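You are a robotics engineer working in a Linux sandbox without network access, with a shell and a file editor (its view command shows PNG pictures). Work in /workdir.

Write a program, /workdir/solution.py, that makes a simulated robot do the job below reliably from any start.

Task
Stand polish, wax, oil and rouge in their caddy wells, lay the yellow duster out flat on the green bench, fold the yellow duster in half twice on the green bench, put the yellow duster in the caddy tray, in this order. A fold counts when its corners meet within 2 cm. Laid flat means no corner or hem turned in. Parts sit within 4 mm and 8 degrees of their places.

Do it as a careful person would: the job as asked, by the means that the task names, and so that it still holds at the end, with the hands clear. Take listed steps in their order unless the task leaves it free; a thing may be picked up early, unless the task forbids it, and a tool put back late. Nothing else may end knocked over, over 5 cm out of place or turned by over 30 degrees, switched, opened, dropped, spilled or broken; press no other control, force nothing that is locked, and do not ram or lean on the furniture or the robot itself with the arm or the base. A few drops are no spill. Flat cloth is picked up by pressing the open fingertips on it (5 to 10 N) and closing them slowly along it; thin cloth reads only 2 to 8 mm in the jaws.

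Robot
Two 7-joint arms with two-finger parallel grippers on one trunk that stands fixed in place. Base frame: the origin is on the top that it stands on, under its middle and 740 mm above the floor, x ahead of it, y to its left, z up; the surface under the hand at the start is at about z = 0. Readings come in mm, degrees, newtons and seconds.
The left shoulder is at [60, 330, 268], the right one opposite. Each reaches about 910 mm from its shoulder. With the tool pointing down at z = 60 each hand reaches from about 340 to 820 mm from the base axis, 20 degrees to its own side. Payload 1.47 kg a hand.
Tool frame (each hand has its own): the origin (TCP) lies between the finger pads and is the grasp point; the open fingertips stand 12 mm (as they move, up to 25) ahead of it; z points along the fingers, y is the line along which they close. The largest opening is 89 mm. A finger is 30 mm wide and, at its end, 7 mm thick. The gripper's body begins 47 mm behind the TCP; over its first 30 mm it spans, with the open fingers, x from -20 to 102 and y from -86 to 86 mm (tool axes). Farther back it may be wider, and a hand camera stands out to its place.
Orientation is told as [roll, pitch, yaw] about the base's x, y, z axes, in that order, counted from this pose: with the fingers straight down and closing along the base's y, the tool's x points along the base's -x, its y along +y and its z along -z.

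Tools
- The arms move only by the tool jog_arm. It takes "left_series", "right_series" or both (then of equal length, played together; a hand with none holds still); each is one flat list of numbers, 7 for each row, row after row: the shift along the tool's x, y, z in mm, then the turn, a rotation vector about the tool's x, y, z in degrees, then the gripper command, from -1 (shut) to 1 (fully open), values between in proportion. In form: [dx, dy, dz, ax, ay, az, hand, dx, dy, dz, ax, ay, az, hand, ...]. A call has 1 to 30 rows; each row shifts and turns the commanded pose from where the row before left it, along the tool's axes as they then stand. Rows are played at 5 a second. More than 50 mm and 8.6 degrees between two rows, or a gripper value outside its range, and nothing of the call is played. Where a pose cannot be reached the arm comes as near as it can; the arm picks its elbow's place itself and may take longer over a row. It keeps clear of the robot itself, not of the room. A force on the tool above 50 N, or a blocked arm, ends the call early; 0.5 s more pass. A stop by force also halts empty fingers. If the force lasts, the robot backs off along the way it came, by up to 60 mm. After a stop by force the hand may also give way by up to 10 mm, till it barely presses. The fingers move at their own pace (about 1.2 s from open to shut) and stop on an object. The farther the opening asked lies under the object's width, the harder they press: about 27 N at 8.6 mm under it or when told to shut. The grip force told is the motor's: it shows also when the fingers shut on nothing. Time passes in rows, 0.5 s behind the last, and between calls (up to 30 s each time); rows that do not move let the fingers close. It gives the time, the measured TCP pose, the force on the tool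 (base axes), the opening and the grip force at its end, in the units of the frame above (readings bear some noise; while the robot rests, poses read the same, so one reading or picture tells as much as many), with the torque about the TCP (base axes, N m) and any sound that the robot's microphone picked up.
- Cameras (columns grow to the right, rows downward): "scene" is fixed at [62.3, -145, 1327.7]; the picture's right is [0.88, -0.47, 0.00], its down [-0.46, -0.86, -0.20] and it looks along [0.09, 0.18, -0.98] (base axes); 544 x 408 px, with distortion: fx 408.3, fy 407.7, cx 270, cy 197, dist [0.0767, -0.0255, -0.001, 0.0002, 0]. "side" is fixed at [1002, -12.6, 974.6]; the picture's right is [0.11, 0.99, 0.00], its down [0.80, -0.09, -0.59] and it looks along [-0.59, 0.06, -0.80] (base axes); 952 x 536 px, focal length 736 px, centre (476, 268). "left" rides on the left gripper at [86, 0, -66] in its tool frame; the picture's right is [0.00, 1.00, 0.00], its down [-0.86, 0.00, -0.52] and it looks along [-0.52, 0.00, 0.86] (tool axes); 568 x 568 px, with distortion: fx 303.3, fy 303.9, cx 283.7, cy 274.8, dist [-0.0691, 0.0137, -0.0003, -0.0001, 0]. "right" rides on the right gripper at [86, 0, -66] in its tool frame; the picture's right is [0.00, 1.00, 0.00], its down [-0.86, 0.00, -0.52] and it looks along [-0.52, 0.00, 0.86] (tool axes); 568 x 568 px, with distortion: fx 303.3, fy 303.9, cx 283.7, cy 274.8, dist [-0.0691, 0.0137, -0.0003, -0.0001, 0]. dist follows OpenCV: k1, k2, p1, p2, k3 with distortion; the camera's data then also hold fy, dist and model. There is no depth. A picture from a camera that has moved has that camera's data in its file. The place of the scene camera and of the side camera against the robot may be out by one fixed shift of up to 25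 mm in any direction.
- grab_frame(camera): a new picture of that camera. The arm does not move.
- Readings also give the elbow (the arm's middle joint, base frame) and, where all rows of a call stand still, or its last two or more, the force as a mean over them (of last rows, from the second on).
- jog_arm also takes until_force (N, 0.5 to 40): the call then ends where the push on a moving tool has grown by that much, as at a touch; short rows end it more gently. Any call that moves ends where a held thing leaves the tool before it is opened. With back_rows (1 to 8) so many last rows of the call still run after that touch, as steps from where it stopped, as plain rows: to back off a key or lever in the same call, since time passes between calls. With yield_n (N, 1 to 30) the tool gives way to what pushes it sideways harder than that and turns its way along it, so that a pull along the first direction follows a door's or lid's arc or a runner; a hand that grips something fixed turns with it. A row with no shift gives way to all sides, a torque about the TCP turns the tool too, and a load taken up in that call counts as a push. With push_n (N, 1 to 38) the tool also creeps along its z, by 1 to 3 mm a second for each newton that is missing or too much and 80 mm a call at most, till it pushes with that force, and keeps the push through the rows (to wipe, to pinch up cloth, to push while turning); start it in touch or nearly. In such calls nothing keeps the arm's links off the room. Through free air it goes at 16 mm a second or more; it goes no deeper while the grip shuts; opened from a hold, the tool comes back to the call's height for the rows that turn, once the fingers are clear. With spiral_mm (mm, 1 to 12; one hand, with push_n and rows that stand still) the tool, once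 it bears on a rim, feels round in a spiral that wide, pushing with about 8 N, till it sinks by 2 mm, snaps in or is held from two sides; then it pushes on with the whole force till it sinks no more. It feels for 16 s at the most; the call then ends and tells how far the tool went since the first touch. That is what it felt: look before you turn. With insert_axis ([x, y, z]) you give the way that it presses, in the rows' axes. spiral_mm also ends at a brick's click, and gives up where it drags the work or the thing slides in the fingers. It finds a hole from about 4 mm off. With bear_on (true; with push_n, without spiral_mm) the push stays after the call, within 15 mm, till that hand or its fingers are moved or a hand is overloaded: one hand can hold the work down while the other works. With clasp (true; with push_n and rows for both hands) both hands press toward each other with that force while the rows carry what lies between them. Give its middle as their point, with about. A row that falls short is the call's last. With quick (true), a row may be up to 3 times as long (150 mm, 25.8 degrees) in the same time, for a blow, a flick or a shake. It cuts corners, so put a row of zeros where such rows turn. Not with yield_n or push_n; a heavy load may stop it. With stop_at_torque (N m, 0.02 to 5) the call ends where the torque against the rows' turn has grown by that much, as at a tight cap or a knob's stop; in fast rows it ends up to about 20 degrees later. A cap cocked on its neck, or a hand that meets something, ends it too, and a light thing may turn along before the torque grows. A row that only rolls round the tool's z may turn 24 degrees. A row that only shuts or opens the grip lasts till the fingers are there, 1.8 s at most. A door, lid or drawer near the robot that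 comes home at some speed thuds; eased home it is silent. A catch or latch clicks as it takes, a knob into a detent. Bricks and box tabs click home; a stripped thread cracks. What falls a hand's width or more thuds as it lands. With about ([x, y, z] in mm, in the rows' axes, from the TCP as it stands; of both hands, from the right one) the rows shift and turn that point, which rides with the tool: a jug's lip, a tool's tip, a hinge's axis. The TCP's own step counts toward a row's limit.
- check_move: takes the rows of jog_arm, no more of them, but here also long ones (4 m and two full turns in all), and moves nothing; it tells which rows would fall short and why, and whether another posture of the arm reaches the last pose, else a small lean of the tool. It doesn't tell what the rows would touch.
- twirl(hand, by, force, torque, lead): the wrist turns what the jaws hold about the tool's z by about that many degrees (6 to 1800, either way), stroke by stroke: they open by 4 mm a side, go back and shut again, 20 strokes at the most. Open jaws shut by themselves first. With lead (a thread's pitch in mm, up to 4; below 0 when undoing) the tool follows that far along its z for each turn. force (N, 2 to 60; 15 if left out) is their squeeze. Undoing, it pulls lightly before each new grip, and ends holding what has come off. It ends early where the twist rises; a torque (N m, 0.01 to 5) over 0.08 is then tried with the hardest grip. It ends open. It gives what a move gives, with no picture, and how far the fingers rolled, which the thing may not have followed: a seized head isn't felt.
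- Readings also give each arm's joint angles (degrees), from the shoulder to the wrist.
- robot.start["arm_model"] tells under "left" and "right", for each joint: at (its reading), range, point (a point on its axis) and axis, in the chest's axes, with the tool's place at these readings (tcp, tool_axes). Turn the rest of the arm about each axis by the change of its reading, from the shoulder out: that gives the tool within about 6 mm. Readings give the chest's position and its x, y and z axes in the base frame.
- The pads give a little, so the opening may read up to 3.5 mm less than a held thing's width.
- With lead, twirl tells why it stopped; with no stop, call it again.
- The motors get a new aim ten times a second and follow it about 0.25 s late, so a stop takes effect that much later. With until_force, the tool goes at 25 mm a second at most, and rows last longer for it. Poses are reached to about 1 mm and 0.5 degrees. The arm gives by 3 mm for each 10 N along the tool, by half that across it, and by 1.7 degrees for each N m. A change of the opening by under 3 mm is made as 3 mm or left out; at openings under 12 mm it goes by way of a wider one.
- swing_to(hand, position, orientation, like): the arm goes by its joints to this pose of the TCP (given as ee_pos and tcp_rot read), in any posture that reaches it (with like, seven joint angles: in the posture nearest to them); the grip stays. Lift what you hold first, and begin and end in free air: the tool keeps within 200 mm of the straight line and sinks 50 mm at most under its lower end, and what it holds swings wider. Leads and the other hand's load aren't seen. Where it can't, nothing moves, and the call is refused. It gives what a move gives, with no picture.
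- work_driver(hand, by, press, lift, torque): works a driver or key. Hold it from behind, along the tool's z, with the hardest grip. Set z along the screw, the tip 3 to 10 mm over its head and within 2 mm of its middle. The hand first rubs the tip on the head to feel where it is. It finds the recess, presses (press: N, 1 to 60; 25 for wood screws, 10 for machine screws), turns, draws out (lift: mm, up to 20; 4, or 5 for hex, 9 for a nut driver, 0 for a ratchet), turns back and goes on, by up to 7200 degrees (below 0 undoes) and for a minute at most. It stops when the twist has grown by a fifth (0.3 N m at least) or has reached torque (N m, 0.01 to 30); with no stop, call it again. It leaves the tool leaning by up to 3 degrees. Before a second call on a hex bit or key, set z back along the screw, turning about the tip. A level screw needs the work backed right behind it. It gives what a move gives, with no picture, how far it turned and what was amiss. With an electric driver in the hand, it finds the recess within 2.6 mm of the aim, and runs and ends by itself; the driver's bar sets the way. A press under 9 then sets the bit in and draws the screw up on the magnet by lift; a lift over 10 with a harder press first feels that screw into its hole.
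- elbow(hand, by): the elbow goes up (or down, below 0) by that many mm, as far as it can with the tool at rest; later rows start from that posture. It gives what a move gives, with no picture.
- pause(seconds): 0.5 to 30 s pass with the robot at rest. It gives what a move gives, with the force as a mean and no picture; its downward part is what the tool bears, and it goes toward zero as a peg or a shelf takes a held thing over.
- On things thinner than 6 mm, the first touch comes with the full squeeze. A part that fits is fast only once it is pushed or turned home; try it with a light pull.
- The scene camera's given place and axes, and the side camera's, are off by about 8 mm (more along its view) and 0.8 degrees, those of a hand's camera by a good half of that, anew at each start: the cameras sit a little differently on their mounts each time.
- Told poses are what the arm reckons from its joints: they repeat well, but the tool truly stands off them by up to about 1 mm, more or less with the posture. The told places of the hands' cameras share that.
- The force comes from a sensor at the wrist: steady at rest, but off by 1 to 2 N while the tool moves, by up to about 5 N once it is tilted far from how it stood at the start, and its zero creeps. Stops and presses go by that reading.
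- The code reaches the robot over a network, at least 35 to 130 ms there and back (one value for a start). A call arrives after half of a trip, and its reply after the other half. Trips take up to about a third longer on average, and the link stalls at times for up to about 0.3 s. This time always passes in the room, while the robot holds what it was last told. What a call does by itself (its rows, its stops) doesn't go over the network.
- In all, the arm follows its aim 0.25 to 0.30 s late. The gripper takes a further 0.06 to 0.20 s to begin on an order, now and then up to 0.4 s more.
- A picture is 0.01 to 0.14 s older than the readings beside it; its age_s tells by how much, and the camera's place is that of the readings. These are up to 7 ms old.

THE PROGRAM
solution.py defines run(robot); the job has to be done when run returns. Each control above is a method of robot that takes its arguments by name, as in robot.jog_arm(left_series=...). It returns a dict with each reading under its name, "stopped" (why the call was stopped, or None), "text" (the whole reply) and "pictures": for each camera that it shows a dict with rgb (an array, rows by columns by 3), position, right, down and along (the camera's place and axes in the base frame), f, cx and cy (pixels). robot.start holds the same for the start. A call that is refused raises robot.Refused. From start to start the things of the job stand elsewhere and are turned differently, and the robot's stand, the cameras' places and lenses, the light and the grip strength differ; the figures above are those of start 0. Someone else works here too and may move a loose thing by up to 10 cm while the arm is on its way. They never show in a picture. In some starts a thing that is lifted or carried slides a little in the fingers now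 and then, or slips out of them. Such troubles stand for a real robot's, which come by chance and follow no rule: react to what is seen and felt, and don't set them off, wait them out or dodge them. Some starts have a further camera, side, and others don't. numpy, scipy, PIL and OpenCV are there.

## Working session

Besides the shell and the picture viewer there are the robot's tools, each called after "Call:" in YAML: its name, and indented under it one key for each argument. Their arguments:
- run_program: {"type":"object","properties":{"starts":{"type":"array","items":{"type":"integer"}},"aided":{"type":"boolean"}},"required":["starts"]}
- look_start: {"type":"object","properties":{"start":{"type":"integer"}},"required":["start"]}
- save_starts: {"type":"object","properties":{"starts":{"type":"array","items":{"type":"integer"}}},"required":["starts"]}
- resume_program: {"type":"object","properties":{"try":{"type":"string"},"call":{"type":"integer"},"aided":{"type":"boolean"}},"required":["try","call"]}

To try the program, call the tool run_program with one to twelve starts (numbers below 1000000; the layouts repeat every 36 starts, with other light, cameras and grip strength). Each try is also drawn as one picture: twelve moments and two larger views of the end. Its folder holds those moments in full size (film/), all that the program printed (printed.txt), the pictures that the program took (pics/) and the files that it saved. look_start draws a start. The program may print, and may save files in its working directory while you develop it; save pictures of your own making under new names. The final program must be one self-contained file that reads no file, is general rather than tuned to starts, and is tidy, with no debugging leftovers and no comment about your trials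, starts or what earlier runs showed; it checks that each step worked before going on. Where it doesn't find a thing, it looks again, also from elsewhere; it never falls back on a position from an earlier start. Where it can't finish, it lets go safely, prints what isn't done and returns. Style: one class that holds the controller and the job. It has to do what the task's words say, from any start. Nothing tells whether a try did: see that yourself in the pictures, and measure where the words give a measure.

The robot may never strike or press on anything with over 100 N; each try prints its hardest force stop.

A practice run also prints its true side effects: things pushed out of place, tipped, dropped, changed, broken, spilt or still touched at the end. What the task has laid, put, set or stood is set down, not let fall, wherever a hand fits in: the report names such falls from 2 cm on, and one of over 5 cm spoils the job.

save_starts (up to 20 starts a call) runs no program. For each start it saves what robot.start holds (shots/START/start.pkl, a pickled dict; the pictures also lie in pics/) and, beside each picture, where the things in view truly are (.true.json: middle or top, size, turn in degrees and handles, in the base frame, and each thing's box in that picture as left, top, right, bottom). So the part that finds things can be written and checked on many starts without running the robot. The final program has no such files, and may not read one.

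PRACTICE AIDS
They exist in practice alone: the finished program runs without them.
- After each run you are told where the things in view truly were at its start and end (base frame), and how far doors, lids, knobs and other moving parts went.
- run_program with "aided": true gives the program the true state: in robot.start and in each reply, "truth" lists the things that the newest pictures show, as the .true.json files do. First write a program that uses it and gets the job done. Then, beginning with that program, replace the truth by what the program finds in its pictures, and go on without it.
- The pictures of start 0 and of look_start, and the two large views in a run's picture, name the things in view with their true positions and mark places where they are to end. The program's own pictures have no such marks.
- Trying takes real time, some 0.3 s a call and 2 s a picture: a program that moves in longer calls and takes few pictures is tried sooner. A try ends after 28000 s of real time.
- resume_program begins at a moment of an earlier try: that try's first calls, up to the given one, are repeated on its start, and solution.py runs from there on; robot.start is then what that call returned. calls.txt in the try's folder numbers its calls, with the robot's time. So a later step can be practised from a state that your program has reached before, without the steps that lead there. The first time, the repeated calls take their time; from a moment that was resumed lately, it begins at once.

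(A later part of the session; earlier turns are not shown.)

View /workdir/viz/n2.png

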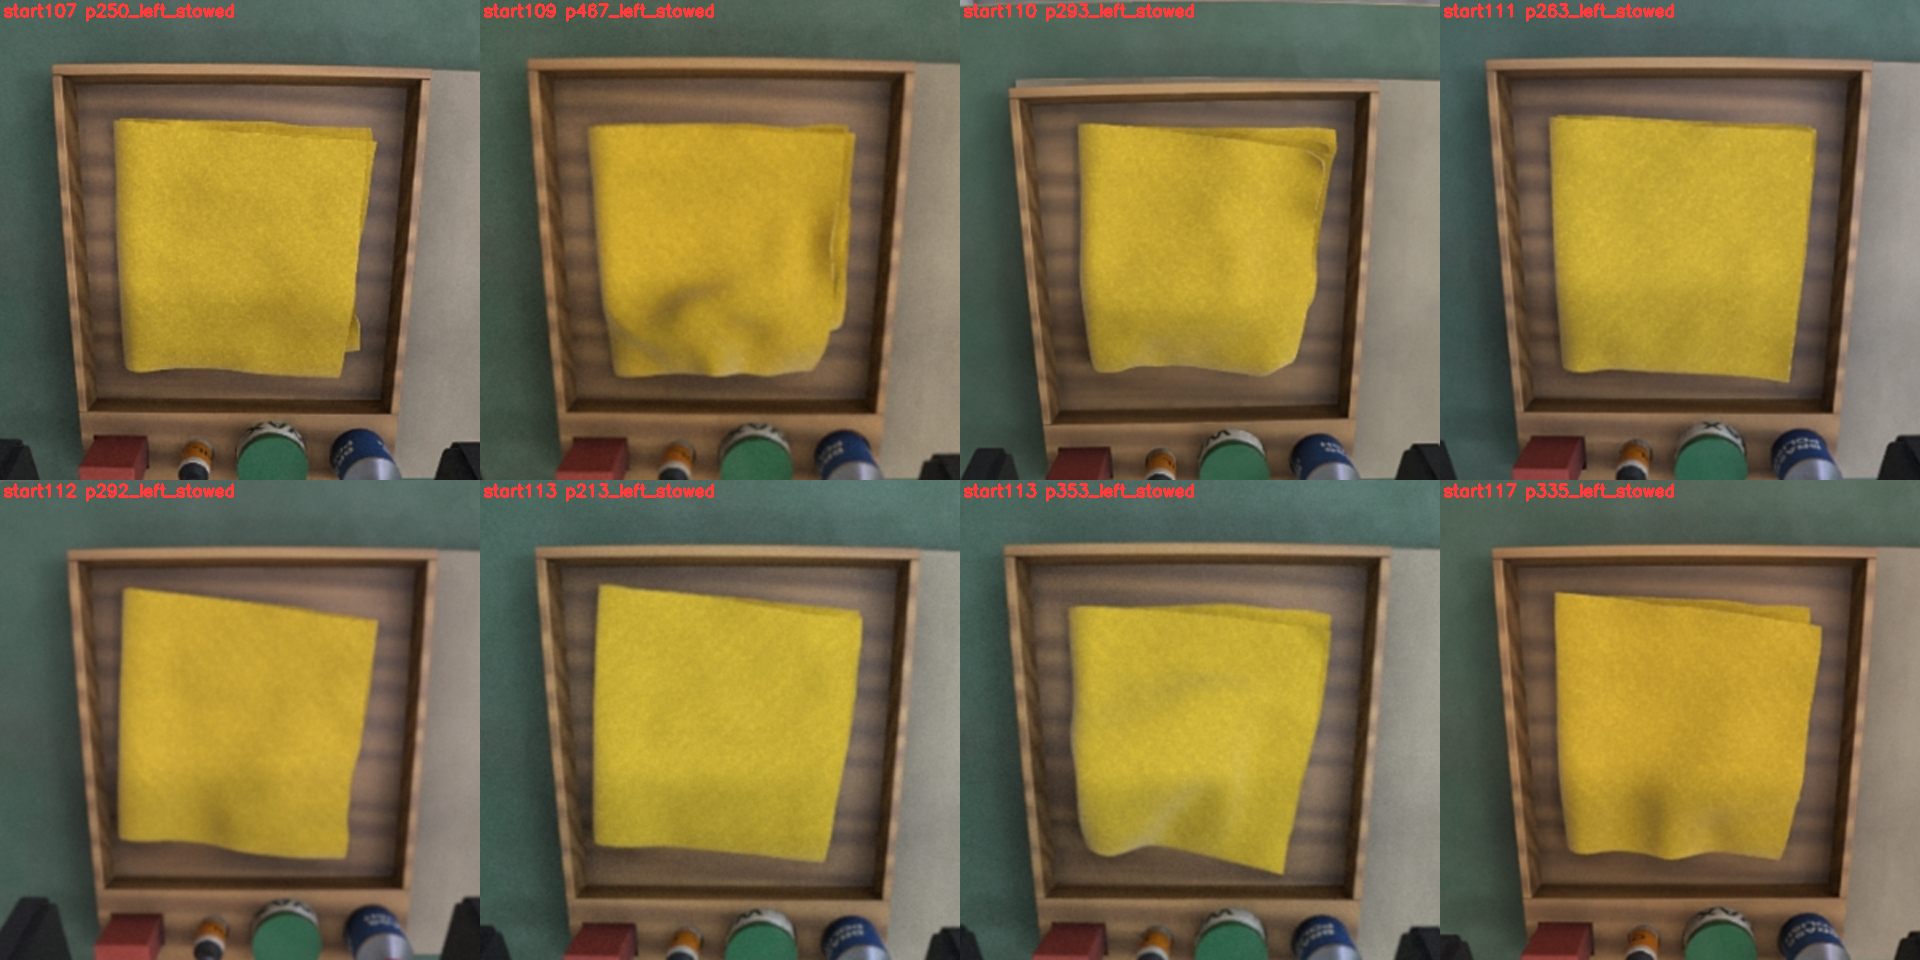

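```bash
cd /workdir; cat src/a_head.py src/b_motion.py
```

```text
"""Fill the polishing caddy, then spread the duster, fold it twice and lay it in the tray.

Lengths are in mm and angles in degrees, in the robot's base frame.
"""
import re

import cv2
import numpy as np
from scipy.spatial import cKDTree
from scipy.spatial.transform import Rotation

HANDS = ("left", "right")
SIDE_OF = {"left": 1, "right": -1}
SHOULDER = {"left": np.array([60.0, 330.0, 268.0]), "right": np.array([60.0, -330.0, 268.0])}
UPPER_ARM, FOREARM, WRIST_BACK, WRIST_ASIDE = 297.7, 351.2, 247.0, 76.0
REACH = 120.0, 636.0        # from the shoulder to the wrist
ELBOW_LEAN = 120.0          # an upper arm that leans farther back comes near the wall
USUAL_JOINTS = [0, -35, 0, 130, 0, 80, 0]
OPEN = 88.7
FINGERTIP = 25.0            # ahead of the TCP, with the jaws nearly shut
CAMERA = np.array([86.0, 0.0, -66.0])
FINGER_ROW = 340            # the hand camera sees its own fingers below this row
DOWN = np.diag([-1.0, 1.0, -1.0])
UP = np.array([0.0, 0.0, 1.0])

# The caddy in its own frame: the wells lie along y at the low end of x.
CADDY_HALF, CADDY_TOP, CADDY_FLOOR = np.array([142.0, 112.0]), 41.0, 14.0
TRAY, TRAY_HALF = np.array([29.0, 0.0]), np.array([107.0, 106.0])
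WELLS = {name: np.array([-109.0, y]) for name, y in (("polish", -85), ("wax", -23), ("oil", 29), ("rouge", 84))}

# Each part by its width in the jaws, the height of the grip over its foot, the paints that it is known
# by with their heights, and its profile from the foot up: (height, radius, paint up to there).
PLAIN, BLUE, RED, GREEN, ORANGE, BLACK, WHITE, BRIGHT = range(8)
PARTS = {
    "polish": dict(width=38, grip=57, keys=[(BLUE, 46), (RED, 91)], profile=[
        (0, 19, PLAIN), (27, 19, PLAIN), (66, 19, BLUE), (80, 9, PLAIN), (84, 11, PLAIN), (95, 11, RED), (95, 0, RED)]),
    "wax": dict(width=48, grip=52, keys=[(GREEN, 49)], lying=[(BRIGHT, 31), (GREEN, 49)], profile=[
        (0, 23.7, PLAIN), (18, 23.7, PLAIN), (43.5, 23.7, WHITE), (44, 24.2, GREEN), (50, 24.2, GREEN), (50, 0, GREEN)]),
    "oil": dict(width=20, grip=55, keys=[(ORANGE, 41), (BLACK, 64)], profile=[
        (0, 10, PLAIN), (30, 10, WHITE), (52, 10, ORANGE), (58, 10, PLAIN), (66, 5.5, BLACK), (73, 5.5, BLACK),
        (74, 2.8, PLAIN), (88, 1.6, PLAIN), (88, 0, PLAIN)]),
    "rouge": dict(width=24, grip=61, keys=[(RED, 35)], profile=[
        (0, 11, RED), (1, 11.8, RED), (69, 11.8, RED), (70, 11, RED), (70, 0, RED)]),
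}
BENCH_COLOUR = np.array([60.0, 88.0, 76.0])

DUSTER = 330.0              # length of a hem
LAYERS = 0.72, 1.45         # the jaws read so much for each layer of it, and so much besides
BITE = 44.0                 # opening from which cloth is pinched
SAFE_LENGTH = 240.0         # so much of the duster on the bench will hold what is drawn over the edge
OVERHANG = 29.0             # so far a corner reaches over the bench's edge to be taken by its faces
MAP_X, MAP_Y = (100, 700), (-480, 560)


class Hitch(Exception):
    """A step did not go as planned and has to be tried again."""


def rot(vector):
    return Rotation.from_rotvec(np.asarray(vector, float), degrees=True).as_matrix()


def unit(vector):
    vector = np.asarray(vector, float)
    return vector / np.maximum(np.linalg.norm(vector, axis=-1, keepdims=True), 1e-9)


def heading(vector):
    return np.degrees(np.arctan2(vector[1], vector[0]))


def toward(angle):
    return np.array([np.cos(np.radians(angle)), np.sin(np.radians(angle))])


def across(vector):
    """The plane vector turned a quarter turn to the left."""
    return np.asarray(vector) @ [[0.0, 1.0], [-1.0, 0.0]]


def ramp(value, low, high):
    return np.clip((value - low) / (high - low), 0, 1)


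def fingertip(width):
    """How far the fingertips stand ahead of the TCP at this opening."""
    return FINGERTIP * np.sqrt(1 - (width / 101) ** 2)


def tool(yaw, lean=(0.0, 0.0)):
    """Fingers down, the camera facing yaw; lean swings the fingertips toward +x and +y."""
    return rot([lean[1], -lean[0], 0]) @ rot([0, 0, yaw]) @ DOWN


class CaddyJob:
    """The controller of both arms and the job that they do."""

    def __init__(self, robot):
        self.robot = robot
        self.now = dict(robot.start)
        self.grip = {hand: OPEN for hand in HANDS}
        self.mount = np.zeros(6)        # shift and turn of the left camera from its told place
        self.balance = {}               # each camera's gains that give the bench its known colour
        self.meshes = {name: self.mesh(name) for name in PARTS}
        self.caddy = None               # x, y and turn
        self.poses = {}                 # of the parts, as last seen
        self.brink = None               # x of the bench's far edge
        self.scene_brink = None         # the same as the scene camera sees it
        self.board_edge = None          # y up to which the bench is clear
        self.spot = None                # middle of the place for the spread duster
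        self.rounds = 70                # tries left for spreading it
        self.untidy = False             # whether a fault in the folding has been put up with
        self.overboard = False          # whether it may hang over the bench's edge
        self.rng = np.random.default_rng(0)

    # ---------------------------------------------------------------- arms

    def call(self, name, **arguments):
        try:
            reply = getattr(self.robot, name)(**arguments)
        except self.robot.Refused as refusal:
            raise Hitch(f"{name} was refused: {refusal}") from None
        self.now.update(reply)
        return reply

    def persist(self, step, *arguments, tries=3):
        """Do a step, beginning it anew after a hitch."""
        for _ in range(tries - 1):
            try:
                return step(*arguments)
            except Hitch as hitch:
                self.note("AGAIN", step.__name__, hitch)
                continue
        return step(*arguments)

    def pos(self, hand):
        return np.array(self.now[hand + "_ee_pos"], float)

    def ori(self, hand):
        return Rotation.from_euler("xyz", self.now[hand + "_tcp_rot"], degrees=True).as_matrix() @ DOWN

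    def force(self, hand):
        return np.array(self.now[hand + "_wrist_force"], float)

    def opening(self, hand):
        return self.now[hand + "_opening"]

    def has_cloth(self, hand):
        return self.grip[hand] == 0 and 1 < self.opening(hand) < 20

    @staticmethod
    def split(axes):
        """An orientation as the swing of the fingers out of the vertical and the yaw."""
        pivot = np.cross(axes[:, 2], UP)
        swing = unit(pivot) * np.degrees(np.arctan2(np.linalg.norm(pivot), -axes[2, 2]))
        return swing, heading((rot(-swing) @ axes @ DOWN)[:, 0])

    @staticmethod
    def arm_shape(hand, point, axes):
        """Azimuth of the arm's plane, angle of the upper arm in it, and distance to the wrist."""
        wrist = point - WRIST_BACK * axes[:, 2] - SHOULDER[hand]
        out = unit(wrist * [1, 1, 0])
        wrist = wrist + WRIST_ASIDE * unit(np.cross(axes[:, 2], np.cross(out, UP)))
        reach = np.linalg.norm(wrist)
        bend = np.arccos(np.clip((UPPER_ARM**2 + reach**2 - FOREARM**2) / (2 * UPPER_ARM * reach), -1, 1))
        return heading(out), np.degrees(bend + np.arctan2(wrist[2], wrist @ out)), reach

    def elbow_lean(self, hand, point, axes):
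        """How far back the upper arm may lean; the arm does not always turn fully to the side."""
        wrist = point - WRIST_BACK * axes[:, 2]
        return self.arm_shape(hand, point - [0, 0.4 * (wrist[1] - SHOULDER[hand][1]), 0], axes)[1]

    def can_reach(self, hand, point, axes):
        point = np.asarray(point, float)
        return self.elbow_lean(hand, point, axes) < ELBOW_LEAN + 3 and REACH[0] < self.arm_shape(hand, point, axes)[2] < REACH[1]

    def off_wall(self, hand, point, axes):
        """The point, moved out from the shoulder until the elbow keeps clear of the wall."""
        point = np.array(point, float)
        out = unit((point - SHOULDER[hand]) * [1, 0.4, 0])
        while self.elbow_lean(hand, point, axes) > ELBOW_LEAN:
            point += 2 * out
        return point

    def roll_at(self, hand, point, axes):
        """About what the last joint reads at this pose."""
        turn = self.split(axes)[1] - self.arm_shape(hand, point, axes)[0]
        return SIDE_OF[hand] * (turn % 360 - 180)

    def leg(self, hand, start, end):
        """The poses between two poses, as a function of the share of the way gone."""
        (swing0, yaw0), (swing1, yaw1) = self.split(start[1]), self.split(end[1])
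        rolls = [SIDE_OF[hand] * self.roll_at(hand, *pose) for pose in (start, end)]
        if np.allclose(start[0], self.pos(hand)):
            rolls[0] += 360 * round((SIDE_OF[hand] * self.now[hand + "_joint angles"][6] - rolls[0]) / 360) * (abs(rolls[0]) > 120)
        azimuth, most = self.arm_shape(hand, *start)[0], max(155, *np.abs(rolls))
        turn = rolls[1] - rolls[0] + self.arm_shape(hand, *end)[0] - azimuth
        slack = [np.linalg.norm(self.off_wall(hand, *pose) - pose[0]) for pose in (start, end)]

        def pose_at(share):
            point, swing = start[0] + share * (end[0] - start[0]), rot(swing0 + share * (swing1 - swing0))
            roll = rolls[0] + share * turn - self.arm_shape(hand, point, swing @ DOWN)[0] + azimuth
            axes = swing @ rot([0, 0, yaw0 + share * turn + np.clip(roll, -most, most) - roll]) @ DOWN
            push = self.off_wall(hand, point, axes) - point
            needed = np.linalg.norm(push) - np.interp(share, (0, 1), slack)
            return point + unit(push) * max(needed, 0), axes

        return pose_at, np.linalg.norm(end[0] - start[0]), np.hypot(turn, np.linalg.norm(swing1 - swing0))

    def rows_for(self, paths, step):
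        """Rows for jog_arm, the waypoint that each leads to, and where they end.

        A path is a list of (point, axes, opening, least number of rows); None keeps what there is.
        """
        state = {hand: (self.pos(hand), self.ori(hand), self.grip[hand]) for hand in paths}
        rows, leads = {hand: [] for hand in paths}, []
        for index, stage in enumerate(zip(*paths.values())):
            legs, count = {}, 1
            for hand, waypoint in zip(paths, stage):
                *goal, least = (*waypoint, None, None, None)[:4]
                goal = [old if new is None else np.asarray(new, float) for old, new in zip(state[hand], goal)]
                pose_at, length, angle = self.leg(hand, state[hand][:2], goal[:2])
                count = max(count, least or 1, int(np.ceil(length / step)), int(np.ceil(angle / 7.5)))
                legs[hand] = pose_at, state[hand][2] if least else goal[2], goal[2]
                state[hand] = goal
            while True:
                shares = np.linspace(0, 1, count + 1)
                poses = {hand: [pose_at(share) for share in shares] for hand, (pose_at, _, _) in legs.items()}
                if all(np.linalg.norm(b[0] - a[0]) < 49 and np.trace(a[1].T @ b[1]) > 1 + 2 * np.cos(np.radians(8.4))
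                       for way in poses.values() for a, b in zip(way, way[1:])):
                    break
                count += 1
            leads += [index] * count
            for hand, way in poses.items():
                for (p0, r0), (p1, r1), width in zip(way, way[1:], np.interp(shares[1:], (0, 1), legs[hand][1:])):
                    turn = Rotation.from_matrix(r0.T @ r1).as_rotvec(degrees=True)
                    rows[hand].append([*(r0.T @ (p1 - p0)), *turn, np.clip(2 * width / OPEN - 1, -1, 1)])
        return rows, leads, state

    def move(self, paths, step=40.0, **options):
        """Play the paths together. With options, returns why the call stopped, if it did."""
        rows, leads, ends = self.rows_for(paths, step)
        for first in range(0, len(leads), 30):
            series = {hand + "_series": np.ravel(rows[hand][first:first + 30]).tolist() for hand in paths}
            stopped = self.call("jog_arm", **series, **options)["stopped"]
            if stopped:
                break
        if stopped and "left the tool" in stopped:
            # Cloth that only settles in the jaws is told of in the same words.
            pinching = [hand for hand in paths if self.grip[hand] == 0]
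            if not pinching or not all(map(self.has_cloth, pinching)):
                raise Hitch(stopped)
            row = re.search(r"row (\d+)", stopped)
            index = leads[min(first + (int(row[1]) - 1 if row else 30), len(leads) - 1)]
            self.note("settled", stopped[:40], [self.opening(hand) for hand in paths])
            return self.move({hand: path[index:] for hand, path in paths.items()}, step, **options)
        if stopped and (not options or "limit" in stopped or "blocked" in stopped):
            raise Hitch(stopped)
        for hand, (point, _, width) in ends.items():
            self.grip[hand] = float(width)
            if not options and np.linalg.norm(self.pos(hand) - point) > 12:
                raise Hitch(f"the {hand} hand fell short")
        return stopped

    def go(self, hand, *waypoints, **options):
        return self.move({hand: waypoints}, **options)

    def straighten(self, hand):
        """Bring the elbow back over the line from the shoulder to the wrist."""
        azimuth = self.arm_shape(hand, self.pos(hand), self.ori(hand))[0]
        if abs(self.now[hand + "_joint angles"][0] + SIDE_OF[hand] * azimuth) > 30:
            self.call("elbow", hand=hand, by=150)

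    def untangle(self, hand):
        """Swing an arm whose shoulder or wrist has turned over back into its usual posture."""
        joints = self.now[hand + "_joint angles"]
        if abs(joints[2]) > 95 or abs(joints[4]) > 110 or joints[5] < 0:
            self.note("untangle", hand, joints)
            self.go(hand, ([*self.pos(hand)[:2], max(self.pos(hand)[2], 300)],), yield_n=30)
            self.call("swing_to", hand=hand, position=self.park(hand)[0], orientation=[0, 0, 180], like=USUAL_JOINTS)

    @staticmethod
    def viewpoint(eye, target, yaw):
        """Tool pose that puts the camera at eye, the part of its picture above the fingers on target."""
        along = unit(np.subtract(target, eye))
        right = np.r_[across(toward(yaw)), 0]
        right = unit(right - along * (right @ along))
        axes = np.column_stack([np.cross(right, along), right, along]) @ rot([0, 12, 0])
        return eye - axes @ CAMERA, axes

    def park(self, hand):
        point = [370, 330, 300] if hand == "left" else [370, -430, 260]
        return point, tool(180), OPEN
```

```bash
cd /workdir; sed -n 150,325p src/e_cloth.py; for s in 107 109 110 111 112 113 114 115 117 118; do n=$(grep -m1 "TRUE fold1" runs/068_start$s/log.txt | sed 's/^\[\([0-9]*\).*/\1/'); awk -v n=$n '$1>=n-5 && $1<=n-3' runs/068_start$s/moves.txt | grep -o "(\[41[0-9].[0-9], -2[0-9.]*, 3[0-9.]*\], [^]]*\], [^]]*\]" | head -1; done
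```

```text
                chord, slant = np.linalg.norm(span), abs((heading(span) + 90) % 360 - 180)
                if chord < 185 or slant > (105 if chord > 280 and span[0] > 0 else 72):
                    continue
                steps = (left["index"] - right["index"]) % len(ring)
                way = 2.0 * min(steps, len(ring) - steps)
                straight = np.exp(-(((way - chord) / 30) ** 2))
                stale = sum(np.linalg.norm(tip["place"] - place) < 60 for tip in (left, right) for place in tried)
                worth = (left["odds"] + right["odds"] + straight * (0.5 + 1.5 * np.exp(-(((way - DUSTER) / 12) ** 2)))
                         - 0.9 * (chord > DUSTER + 20) - 0.3 * stale - 0.002 * slant + self.rng.uniform(0, 0.2))
                pairs.append((worth, left["place"], right["place"]))
        self.note("tips", [(t["place"], round(t["odds"], 2)) for t in tips])
        for worth, left, right in sorted(pairs, key=lambda pair: -pair[0]):
            places = {"left": self.corner_grip(ring, left, right, width), "right": self.corner_grip(ring, right, left, width)}
            twist = self.twist_for(places, width)
            if twist:
                self.note("pair", worth, places, twist, "width", width)
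                return places, twist
        return None

    def draw_out(self, ring, tips):
        """Hang the duster from one place and trail it across the bench."""
        x, y = self.spot
        grips = [(tip["place"] + unit(sum(tip["edges"])) * (BITE / 2 + 4), heading(sum(tip["edges"])) % 180 + 90)
                 for tip in sorted(tips, key=lambda tip: -tip["odds"] - self.rng.uniform(0, 0.3))]
        grips += [(point + unit(ring.mean(0) - point) * 40, yaw) for point in self.rng.permutation(ring)[:30] for yaw in (180, 90, 270)]
        hands = HANDS[::-1] if ring[:, 1].mean() < self.board_edge - 50 else HANDS
        hand, place, yaw = next(((hand, *grip) for grip in grips for hand in hands if self.can_pinch(hand, *grip, BITE)), (None,) * 3)
        if hand is None:
            raise Hitch("no part of the duster can be reached")
        self.note("draw out", hand, place)
        self.move({other: [self.park(other)] for other in HANDS if other != hand})
        self.pinch({hand: (place, yaw)}, BITE)
        start, end = ([x - 20, -300], [x - 20, y + 140]) if hand == "right" else ([x - 20, y + 160], [x - 20, y - 120])
        self.go(hand, (self.off_wall(hand, [*place, 200], tool(yaw)),), ([*start, 470], tool(180)), step=35)
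        self.check_hold([hand])
        self.go(hand, ([*np.add(start, end) / 2, 200],), ([*end, FINGERTIP + 10],), (None, None, BITE + 10, 4), ([*end, 150],), step=25)

    def hang_taut(self, places, twist, width):
        """Pinch the duster at both places, lift it and stretch it; returns the gap between the hands."""
        angle = heading(places["left"] - places["right"])
        self.pinch({hand: (places[hand], angle + twist[hand]) for hand in HANDS}, width)
        self.swing_bar(np.array([self.spot[0] - 30, self.spot[1], 370]), 90, max(self.bar()[2] - 10, 150), twist)
        self.check_hold(HANDS)
        gap = self.bar()[2]
        self.move({hand: [(self.pos(hand) + [0, SIDE_OF[hand] * max(380 - gap, 2) / 2, 0],)] for hand in HANDS}, step=5, until_force=2.5)
        self.check_hold(HANDS)
        return self.bar()[2] - 6

    def lay_outward(self, gap, twist, over=False):
        """Trail the hanging duster away from the robot; returns where the hands let go.

        With over they do so beyond the bench's edge, where the pinched rim falls open, or as near to
        it as leaves enough on the bench to hold the rest.
        """
        y = max(self.spot[1], gap / 2 - 252)
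        start, end = (self.spot[0] - 165, self.brink + 22) if over else (self.spot[0] - 195, self.brink - 80)
        self.carry([([start, y, 350], 90, gap, -35), ([start, y, 345], 90, gap, -35, None, 4), ([start + 105, y, 290], 90, gap, -15),
                    ([end - 70, y, 75], 90, gap, 15)], twist)
        self.check_hold(HANDS)
        if over:
            self.mark("trail")
            hem = self.near_hem(self.picture("scene"), self.scene_brink - 440, self.scene_brink, y)
            end -= np.clip(SAFE_LENGTH - (self.scene_brink - hem), 0, 90)
        self.note("stretched", gap, "over", over, [self.opening(h) for h in HANDS], "end", end - self.brink)
        self.carry([([end, y, 38], 90, gap, 15)], twist)
        self.carry([([end + 18, y, 40], 90, gap, 15, 36, 4), ([end + 18, y, 40], 90, gap, 15, None, 2),
                    ([end + 30, y, 80], 90, gap, 15), ([end, y, 150], 90, gap, 15)], twist)
        return [np.array([end + 15, y + side * (gap / 2 + 15)]) for side in (1, -1)]

    def by_hem(self, ring, width, last):
        """Lift a duster that lies roughly square by its near or its left hem and lay it anew; returns which, or None.

        What is turned in falls out if it hangs free, so the fuller hem is taken, and rather not the same twice.
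        """
        corners, _, wavy = self.quadrangle(ring)
        if wavy > 50 or self.cover(ring) < 0.45:
            return None
        corners = np.roll(corners, -np.argmax((corners + np.roll(corners, -1, 0))[:, 1]), 0)
        blunt = np.linalg.norm(ring[:, None] - corners, axis=2).min(0)
        hems = {"left": [0, 1], "near": [1, 2]}
        length = {name: np.linalg.norm(np.subtract(*corners[ends])) for name, ends in hems.items()}
        worth = {name: length[name] - 2 * blunt[ends].sum() - 25 * last[-2:].count(name) + self.rng.uniform(0, 15) for name, ends in hems.items()}
        name = max(hems, key=worth.get)
        places = {hand: self.corner_grip(ring, *corners[hems[name]][::SIDE_OF[hand]], width, 44 if length[name] > 270 else 14) for hand in HANDS}
        twist = self.twist_for(places, width)
        if not twist:
            return None
        self.note("pair", name, places, twist, "width", width, length, worth)
        gap = self.hang_taut(places, twist, width)
        self.lay_outward(gap, twist, gap < 330)
        return name

    def haul_in(self, ring):
        """Slide a duster that reaches over the bench's edge or the board to its place; returns the shift, or None."""
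        if np.sum(ring[:, 0] > self.brink - 2) < 5 and (ring[:, 1].max() < self.board_edge - 4 or self.cover(ring) < 0.6):
            return None
        if ring[:, 1].min() > self.board_edge - 280:
            return None
        places = {hand: np.array([ring[np.abs(ring[:, 1] - y) < 15, 0].min() + 25, y])
                  for hand, y in (("left", min(ring[:, 1].max(), self.board_edge) - 48), ("right", ring[:, 1].min() + 48))}
        middle, span = (places["left"] + places["right"]) / 2, places["left"] - places["right"]
        shift = self.spot - [DUSTER / 2 - 25, 0] - [middle[0], (ring[:, 1].min() + ring[:, 1].max()) / 2]
        shift = np.clip(shift, [max(-140, 232 - ring[:, 0].min()), -60], [0, 60])
        turn = rot([0, 0, np.clip(90 - heading(span), -15, 15)])[:2, :2]
        ends = {hand: middle + shift + turn @ (places[hand] - middle) for hand in HANDS}
        if span[1] < 180 or np.linalg.norm(shift) < 8 or not all(
                self.can_pinch(hand, at[hand], 180, 14) for hand in HANDS for at in (places, ends)):
            return None
        self.note("haul", places, shift)
        self.press({hand: (places[hand], 180) for hand in HANDS}, 14, 5)
        self.move({hand: [([*ends[hand], self.pos(hand)[2]],), (None, None, None, 2)] for hand in HANDS}, step=12, push_n=5)
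        self.persist(self.lift_off, HANDS)
        return shift

    @staticmethod
    def cover(ring):
        return cv2.contourArea(ring.astype(np.float32)) / DUSTER**2

    def lies_flat(self, view, ring):
        corners, blunt, wavy = self.quadrangle(ring)
        sides, rough = np.linalg.norm(corners - np.roll(corners, 1, 0), axis=1), self.roughness(view, ring, 1.5)
        self.note("flat?", corners, sides, "blunt", blunt, "wavy", wavy, "cover", 100 * self.cover(ring), "rough", rough)
        on_bench = np.all(ring.max(0) < [self.brink + 6, self.board_edge + 2])
        return on_bench and self.cover(ring) > 1 and max(DUSTER - 4 - sides.min(), blunt - 10.5, wavy - 12, rough - 7.5) < self.leeway() / 4

    def leeway(self):
        """How much more is put up with as the tries run out."""
        return np.interp(self.rounds, (8, 35), (25, 0))

    def judge(self, fault, complaint):
        """Begin anew over a fault above zero, unless the tries are running out."""
        if fault > self.leeway():
            raise Hitch(complaint)
        self.untidy |= bool(fault > 0)

    def spread(self):
        """Lay the duster out flat; returns its outline."""
        tried, hems, covers = [], [], []
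        while self.rounds > 0:
            self.rounds -= 1
            try:
                self.mark("look")
                view, ring = self.look_at_duster()
                for _ in range(2):
                    shift = self.haul_in(ring)
                    if shift is None:
                        break
                    tried = [place + shift for place in tried]
                    self.mark("hauled")
                    view, ring = self.look_at_duster()
                if self.lies_flat(view, ring):
                    return ring
                covers.append(self.cover(ring))
                stuck = len(covers) > 5 and max(covers[-5:]) < min(max(covers[:-5]) + 0.04, 0.75)
                width = self.rng.choice([BITE, BITE + 8])
                hems.append(None if stuck else self.by_hem(ring, width, hems))
                if hems[-1]:
                    continue
                tips = self.tips(view, ring)
                pair = None if stuck or ring[:, 1].mean() > self.board_edge else self.best_pair(ring, tips, tried, width)
                if pair:
                    tried += pair[0].values()
                    tried = 2 * self.lay_outward(self.hang_taut(*pair, width), pair[1])
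                else:
                    tried, covers = [], []
                    self.draw_out(ring, tips)
            except Hitch as hitch:
                self.note("HITCH", hitch)
                self.persist(self.let_go)
        raise Hitch("the duster would not lie flat")

    # ---------------------------------------------------------------- folding it

    @staticmethod
    def midline(corners, direction):
        """Ends of the outline's middle line that runs most nearly along direction: (left, right)."""
([413.4, -235.1, 38.1], [8.6, 2.2, -4.1, 157.2, -76.0, 1.6, 170.1], [123.0, -324.1, 559.0]
([411.8, -232.0, 38.3], [6.8, 1.8, -1.2, 157.8, -72.1, 2.1, 167.3], [121.9, -323.9, 558.7]
([411.2, -235.4, 38.1], [6.0, 1.7, -1.0, 158.0, -72.4, 2.0, 166.8], [120.8, -325.0, 559.1]
([412.9, -234.1, 37.8], [16.1, 2.2, -11.4, 157.6, -73.4, 1.1, 167.9], [122.9, -322.9, 559.0]
([410.5, -285.5, 39.5], [12.5, 0.8, -18.6, 160.3, -73.2, -2.5, 157.5], [116.0, -335.1, 559.8]
([411.6, -286.7, 38.1], [-1.6, 1.4, -5.0, 159.4, -76.8, -2.4, 160.9], [118.9, -335.8, 560.0]
([412.2, -233.2, 38.4], [0.3, 1.7, 5.2, 157.9, -71.5, 2.5, 166.7], [121.1, -325.0, 559.0]
([410.4, -236.8, 38.4], [-1.7, 1.6, 6.0, 158.3, -72.2, 1.5, 166.3], [120.9, -326.1, 558.9]
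([410.5, -234.6, 37.8], [19.6, 1.8, -14.8, 158.1, -72.5, 1.2, 166.9], [121.1, -323.1, 559.1]
```

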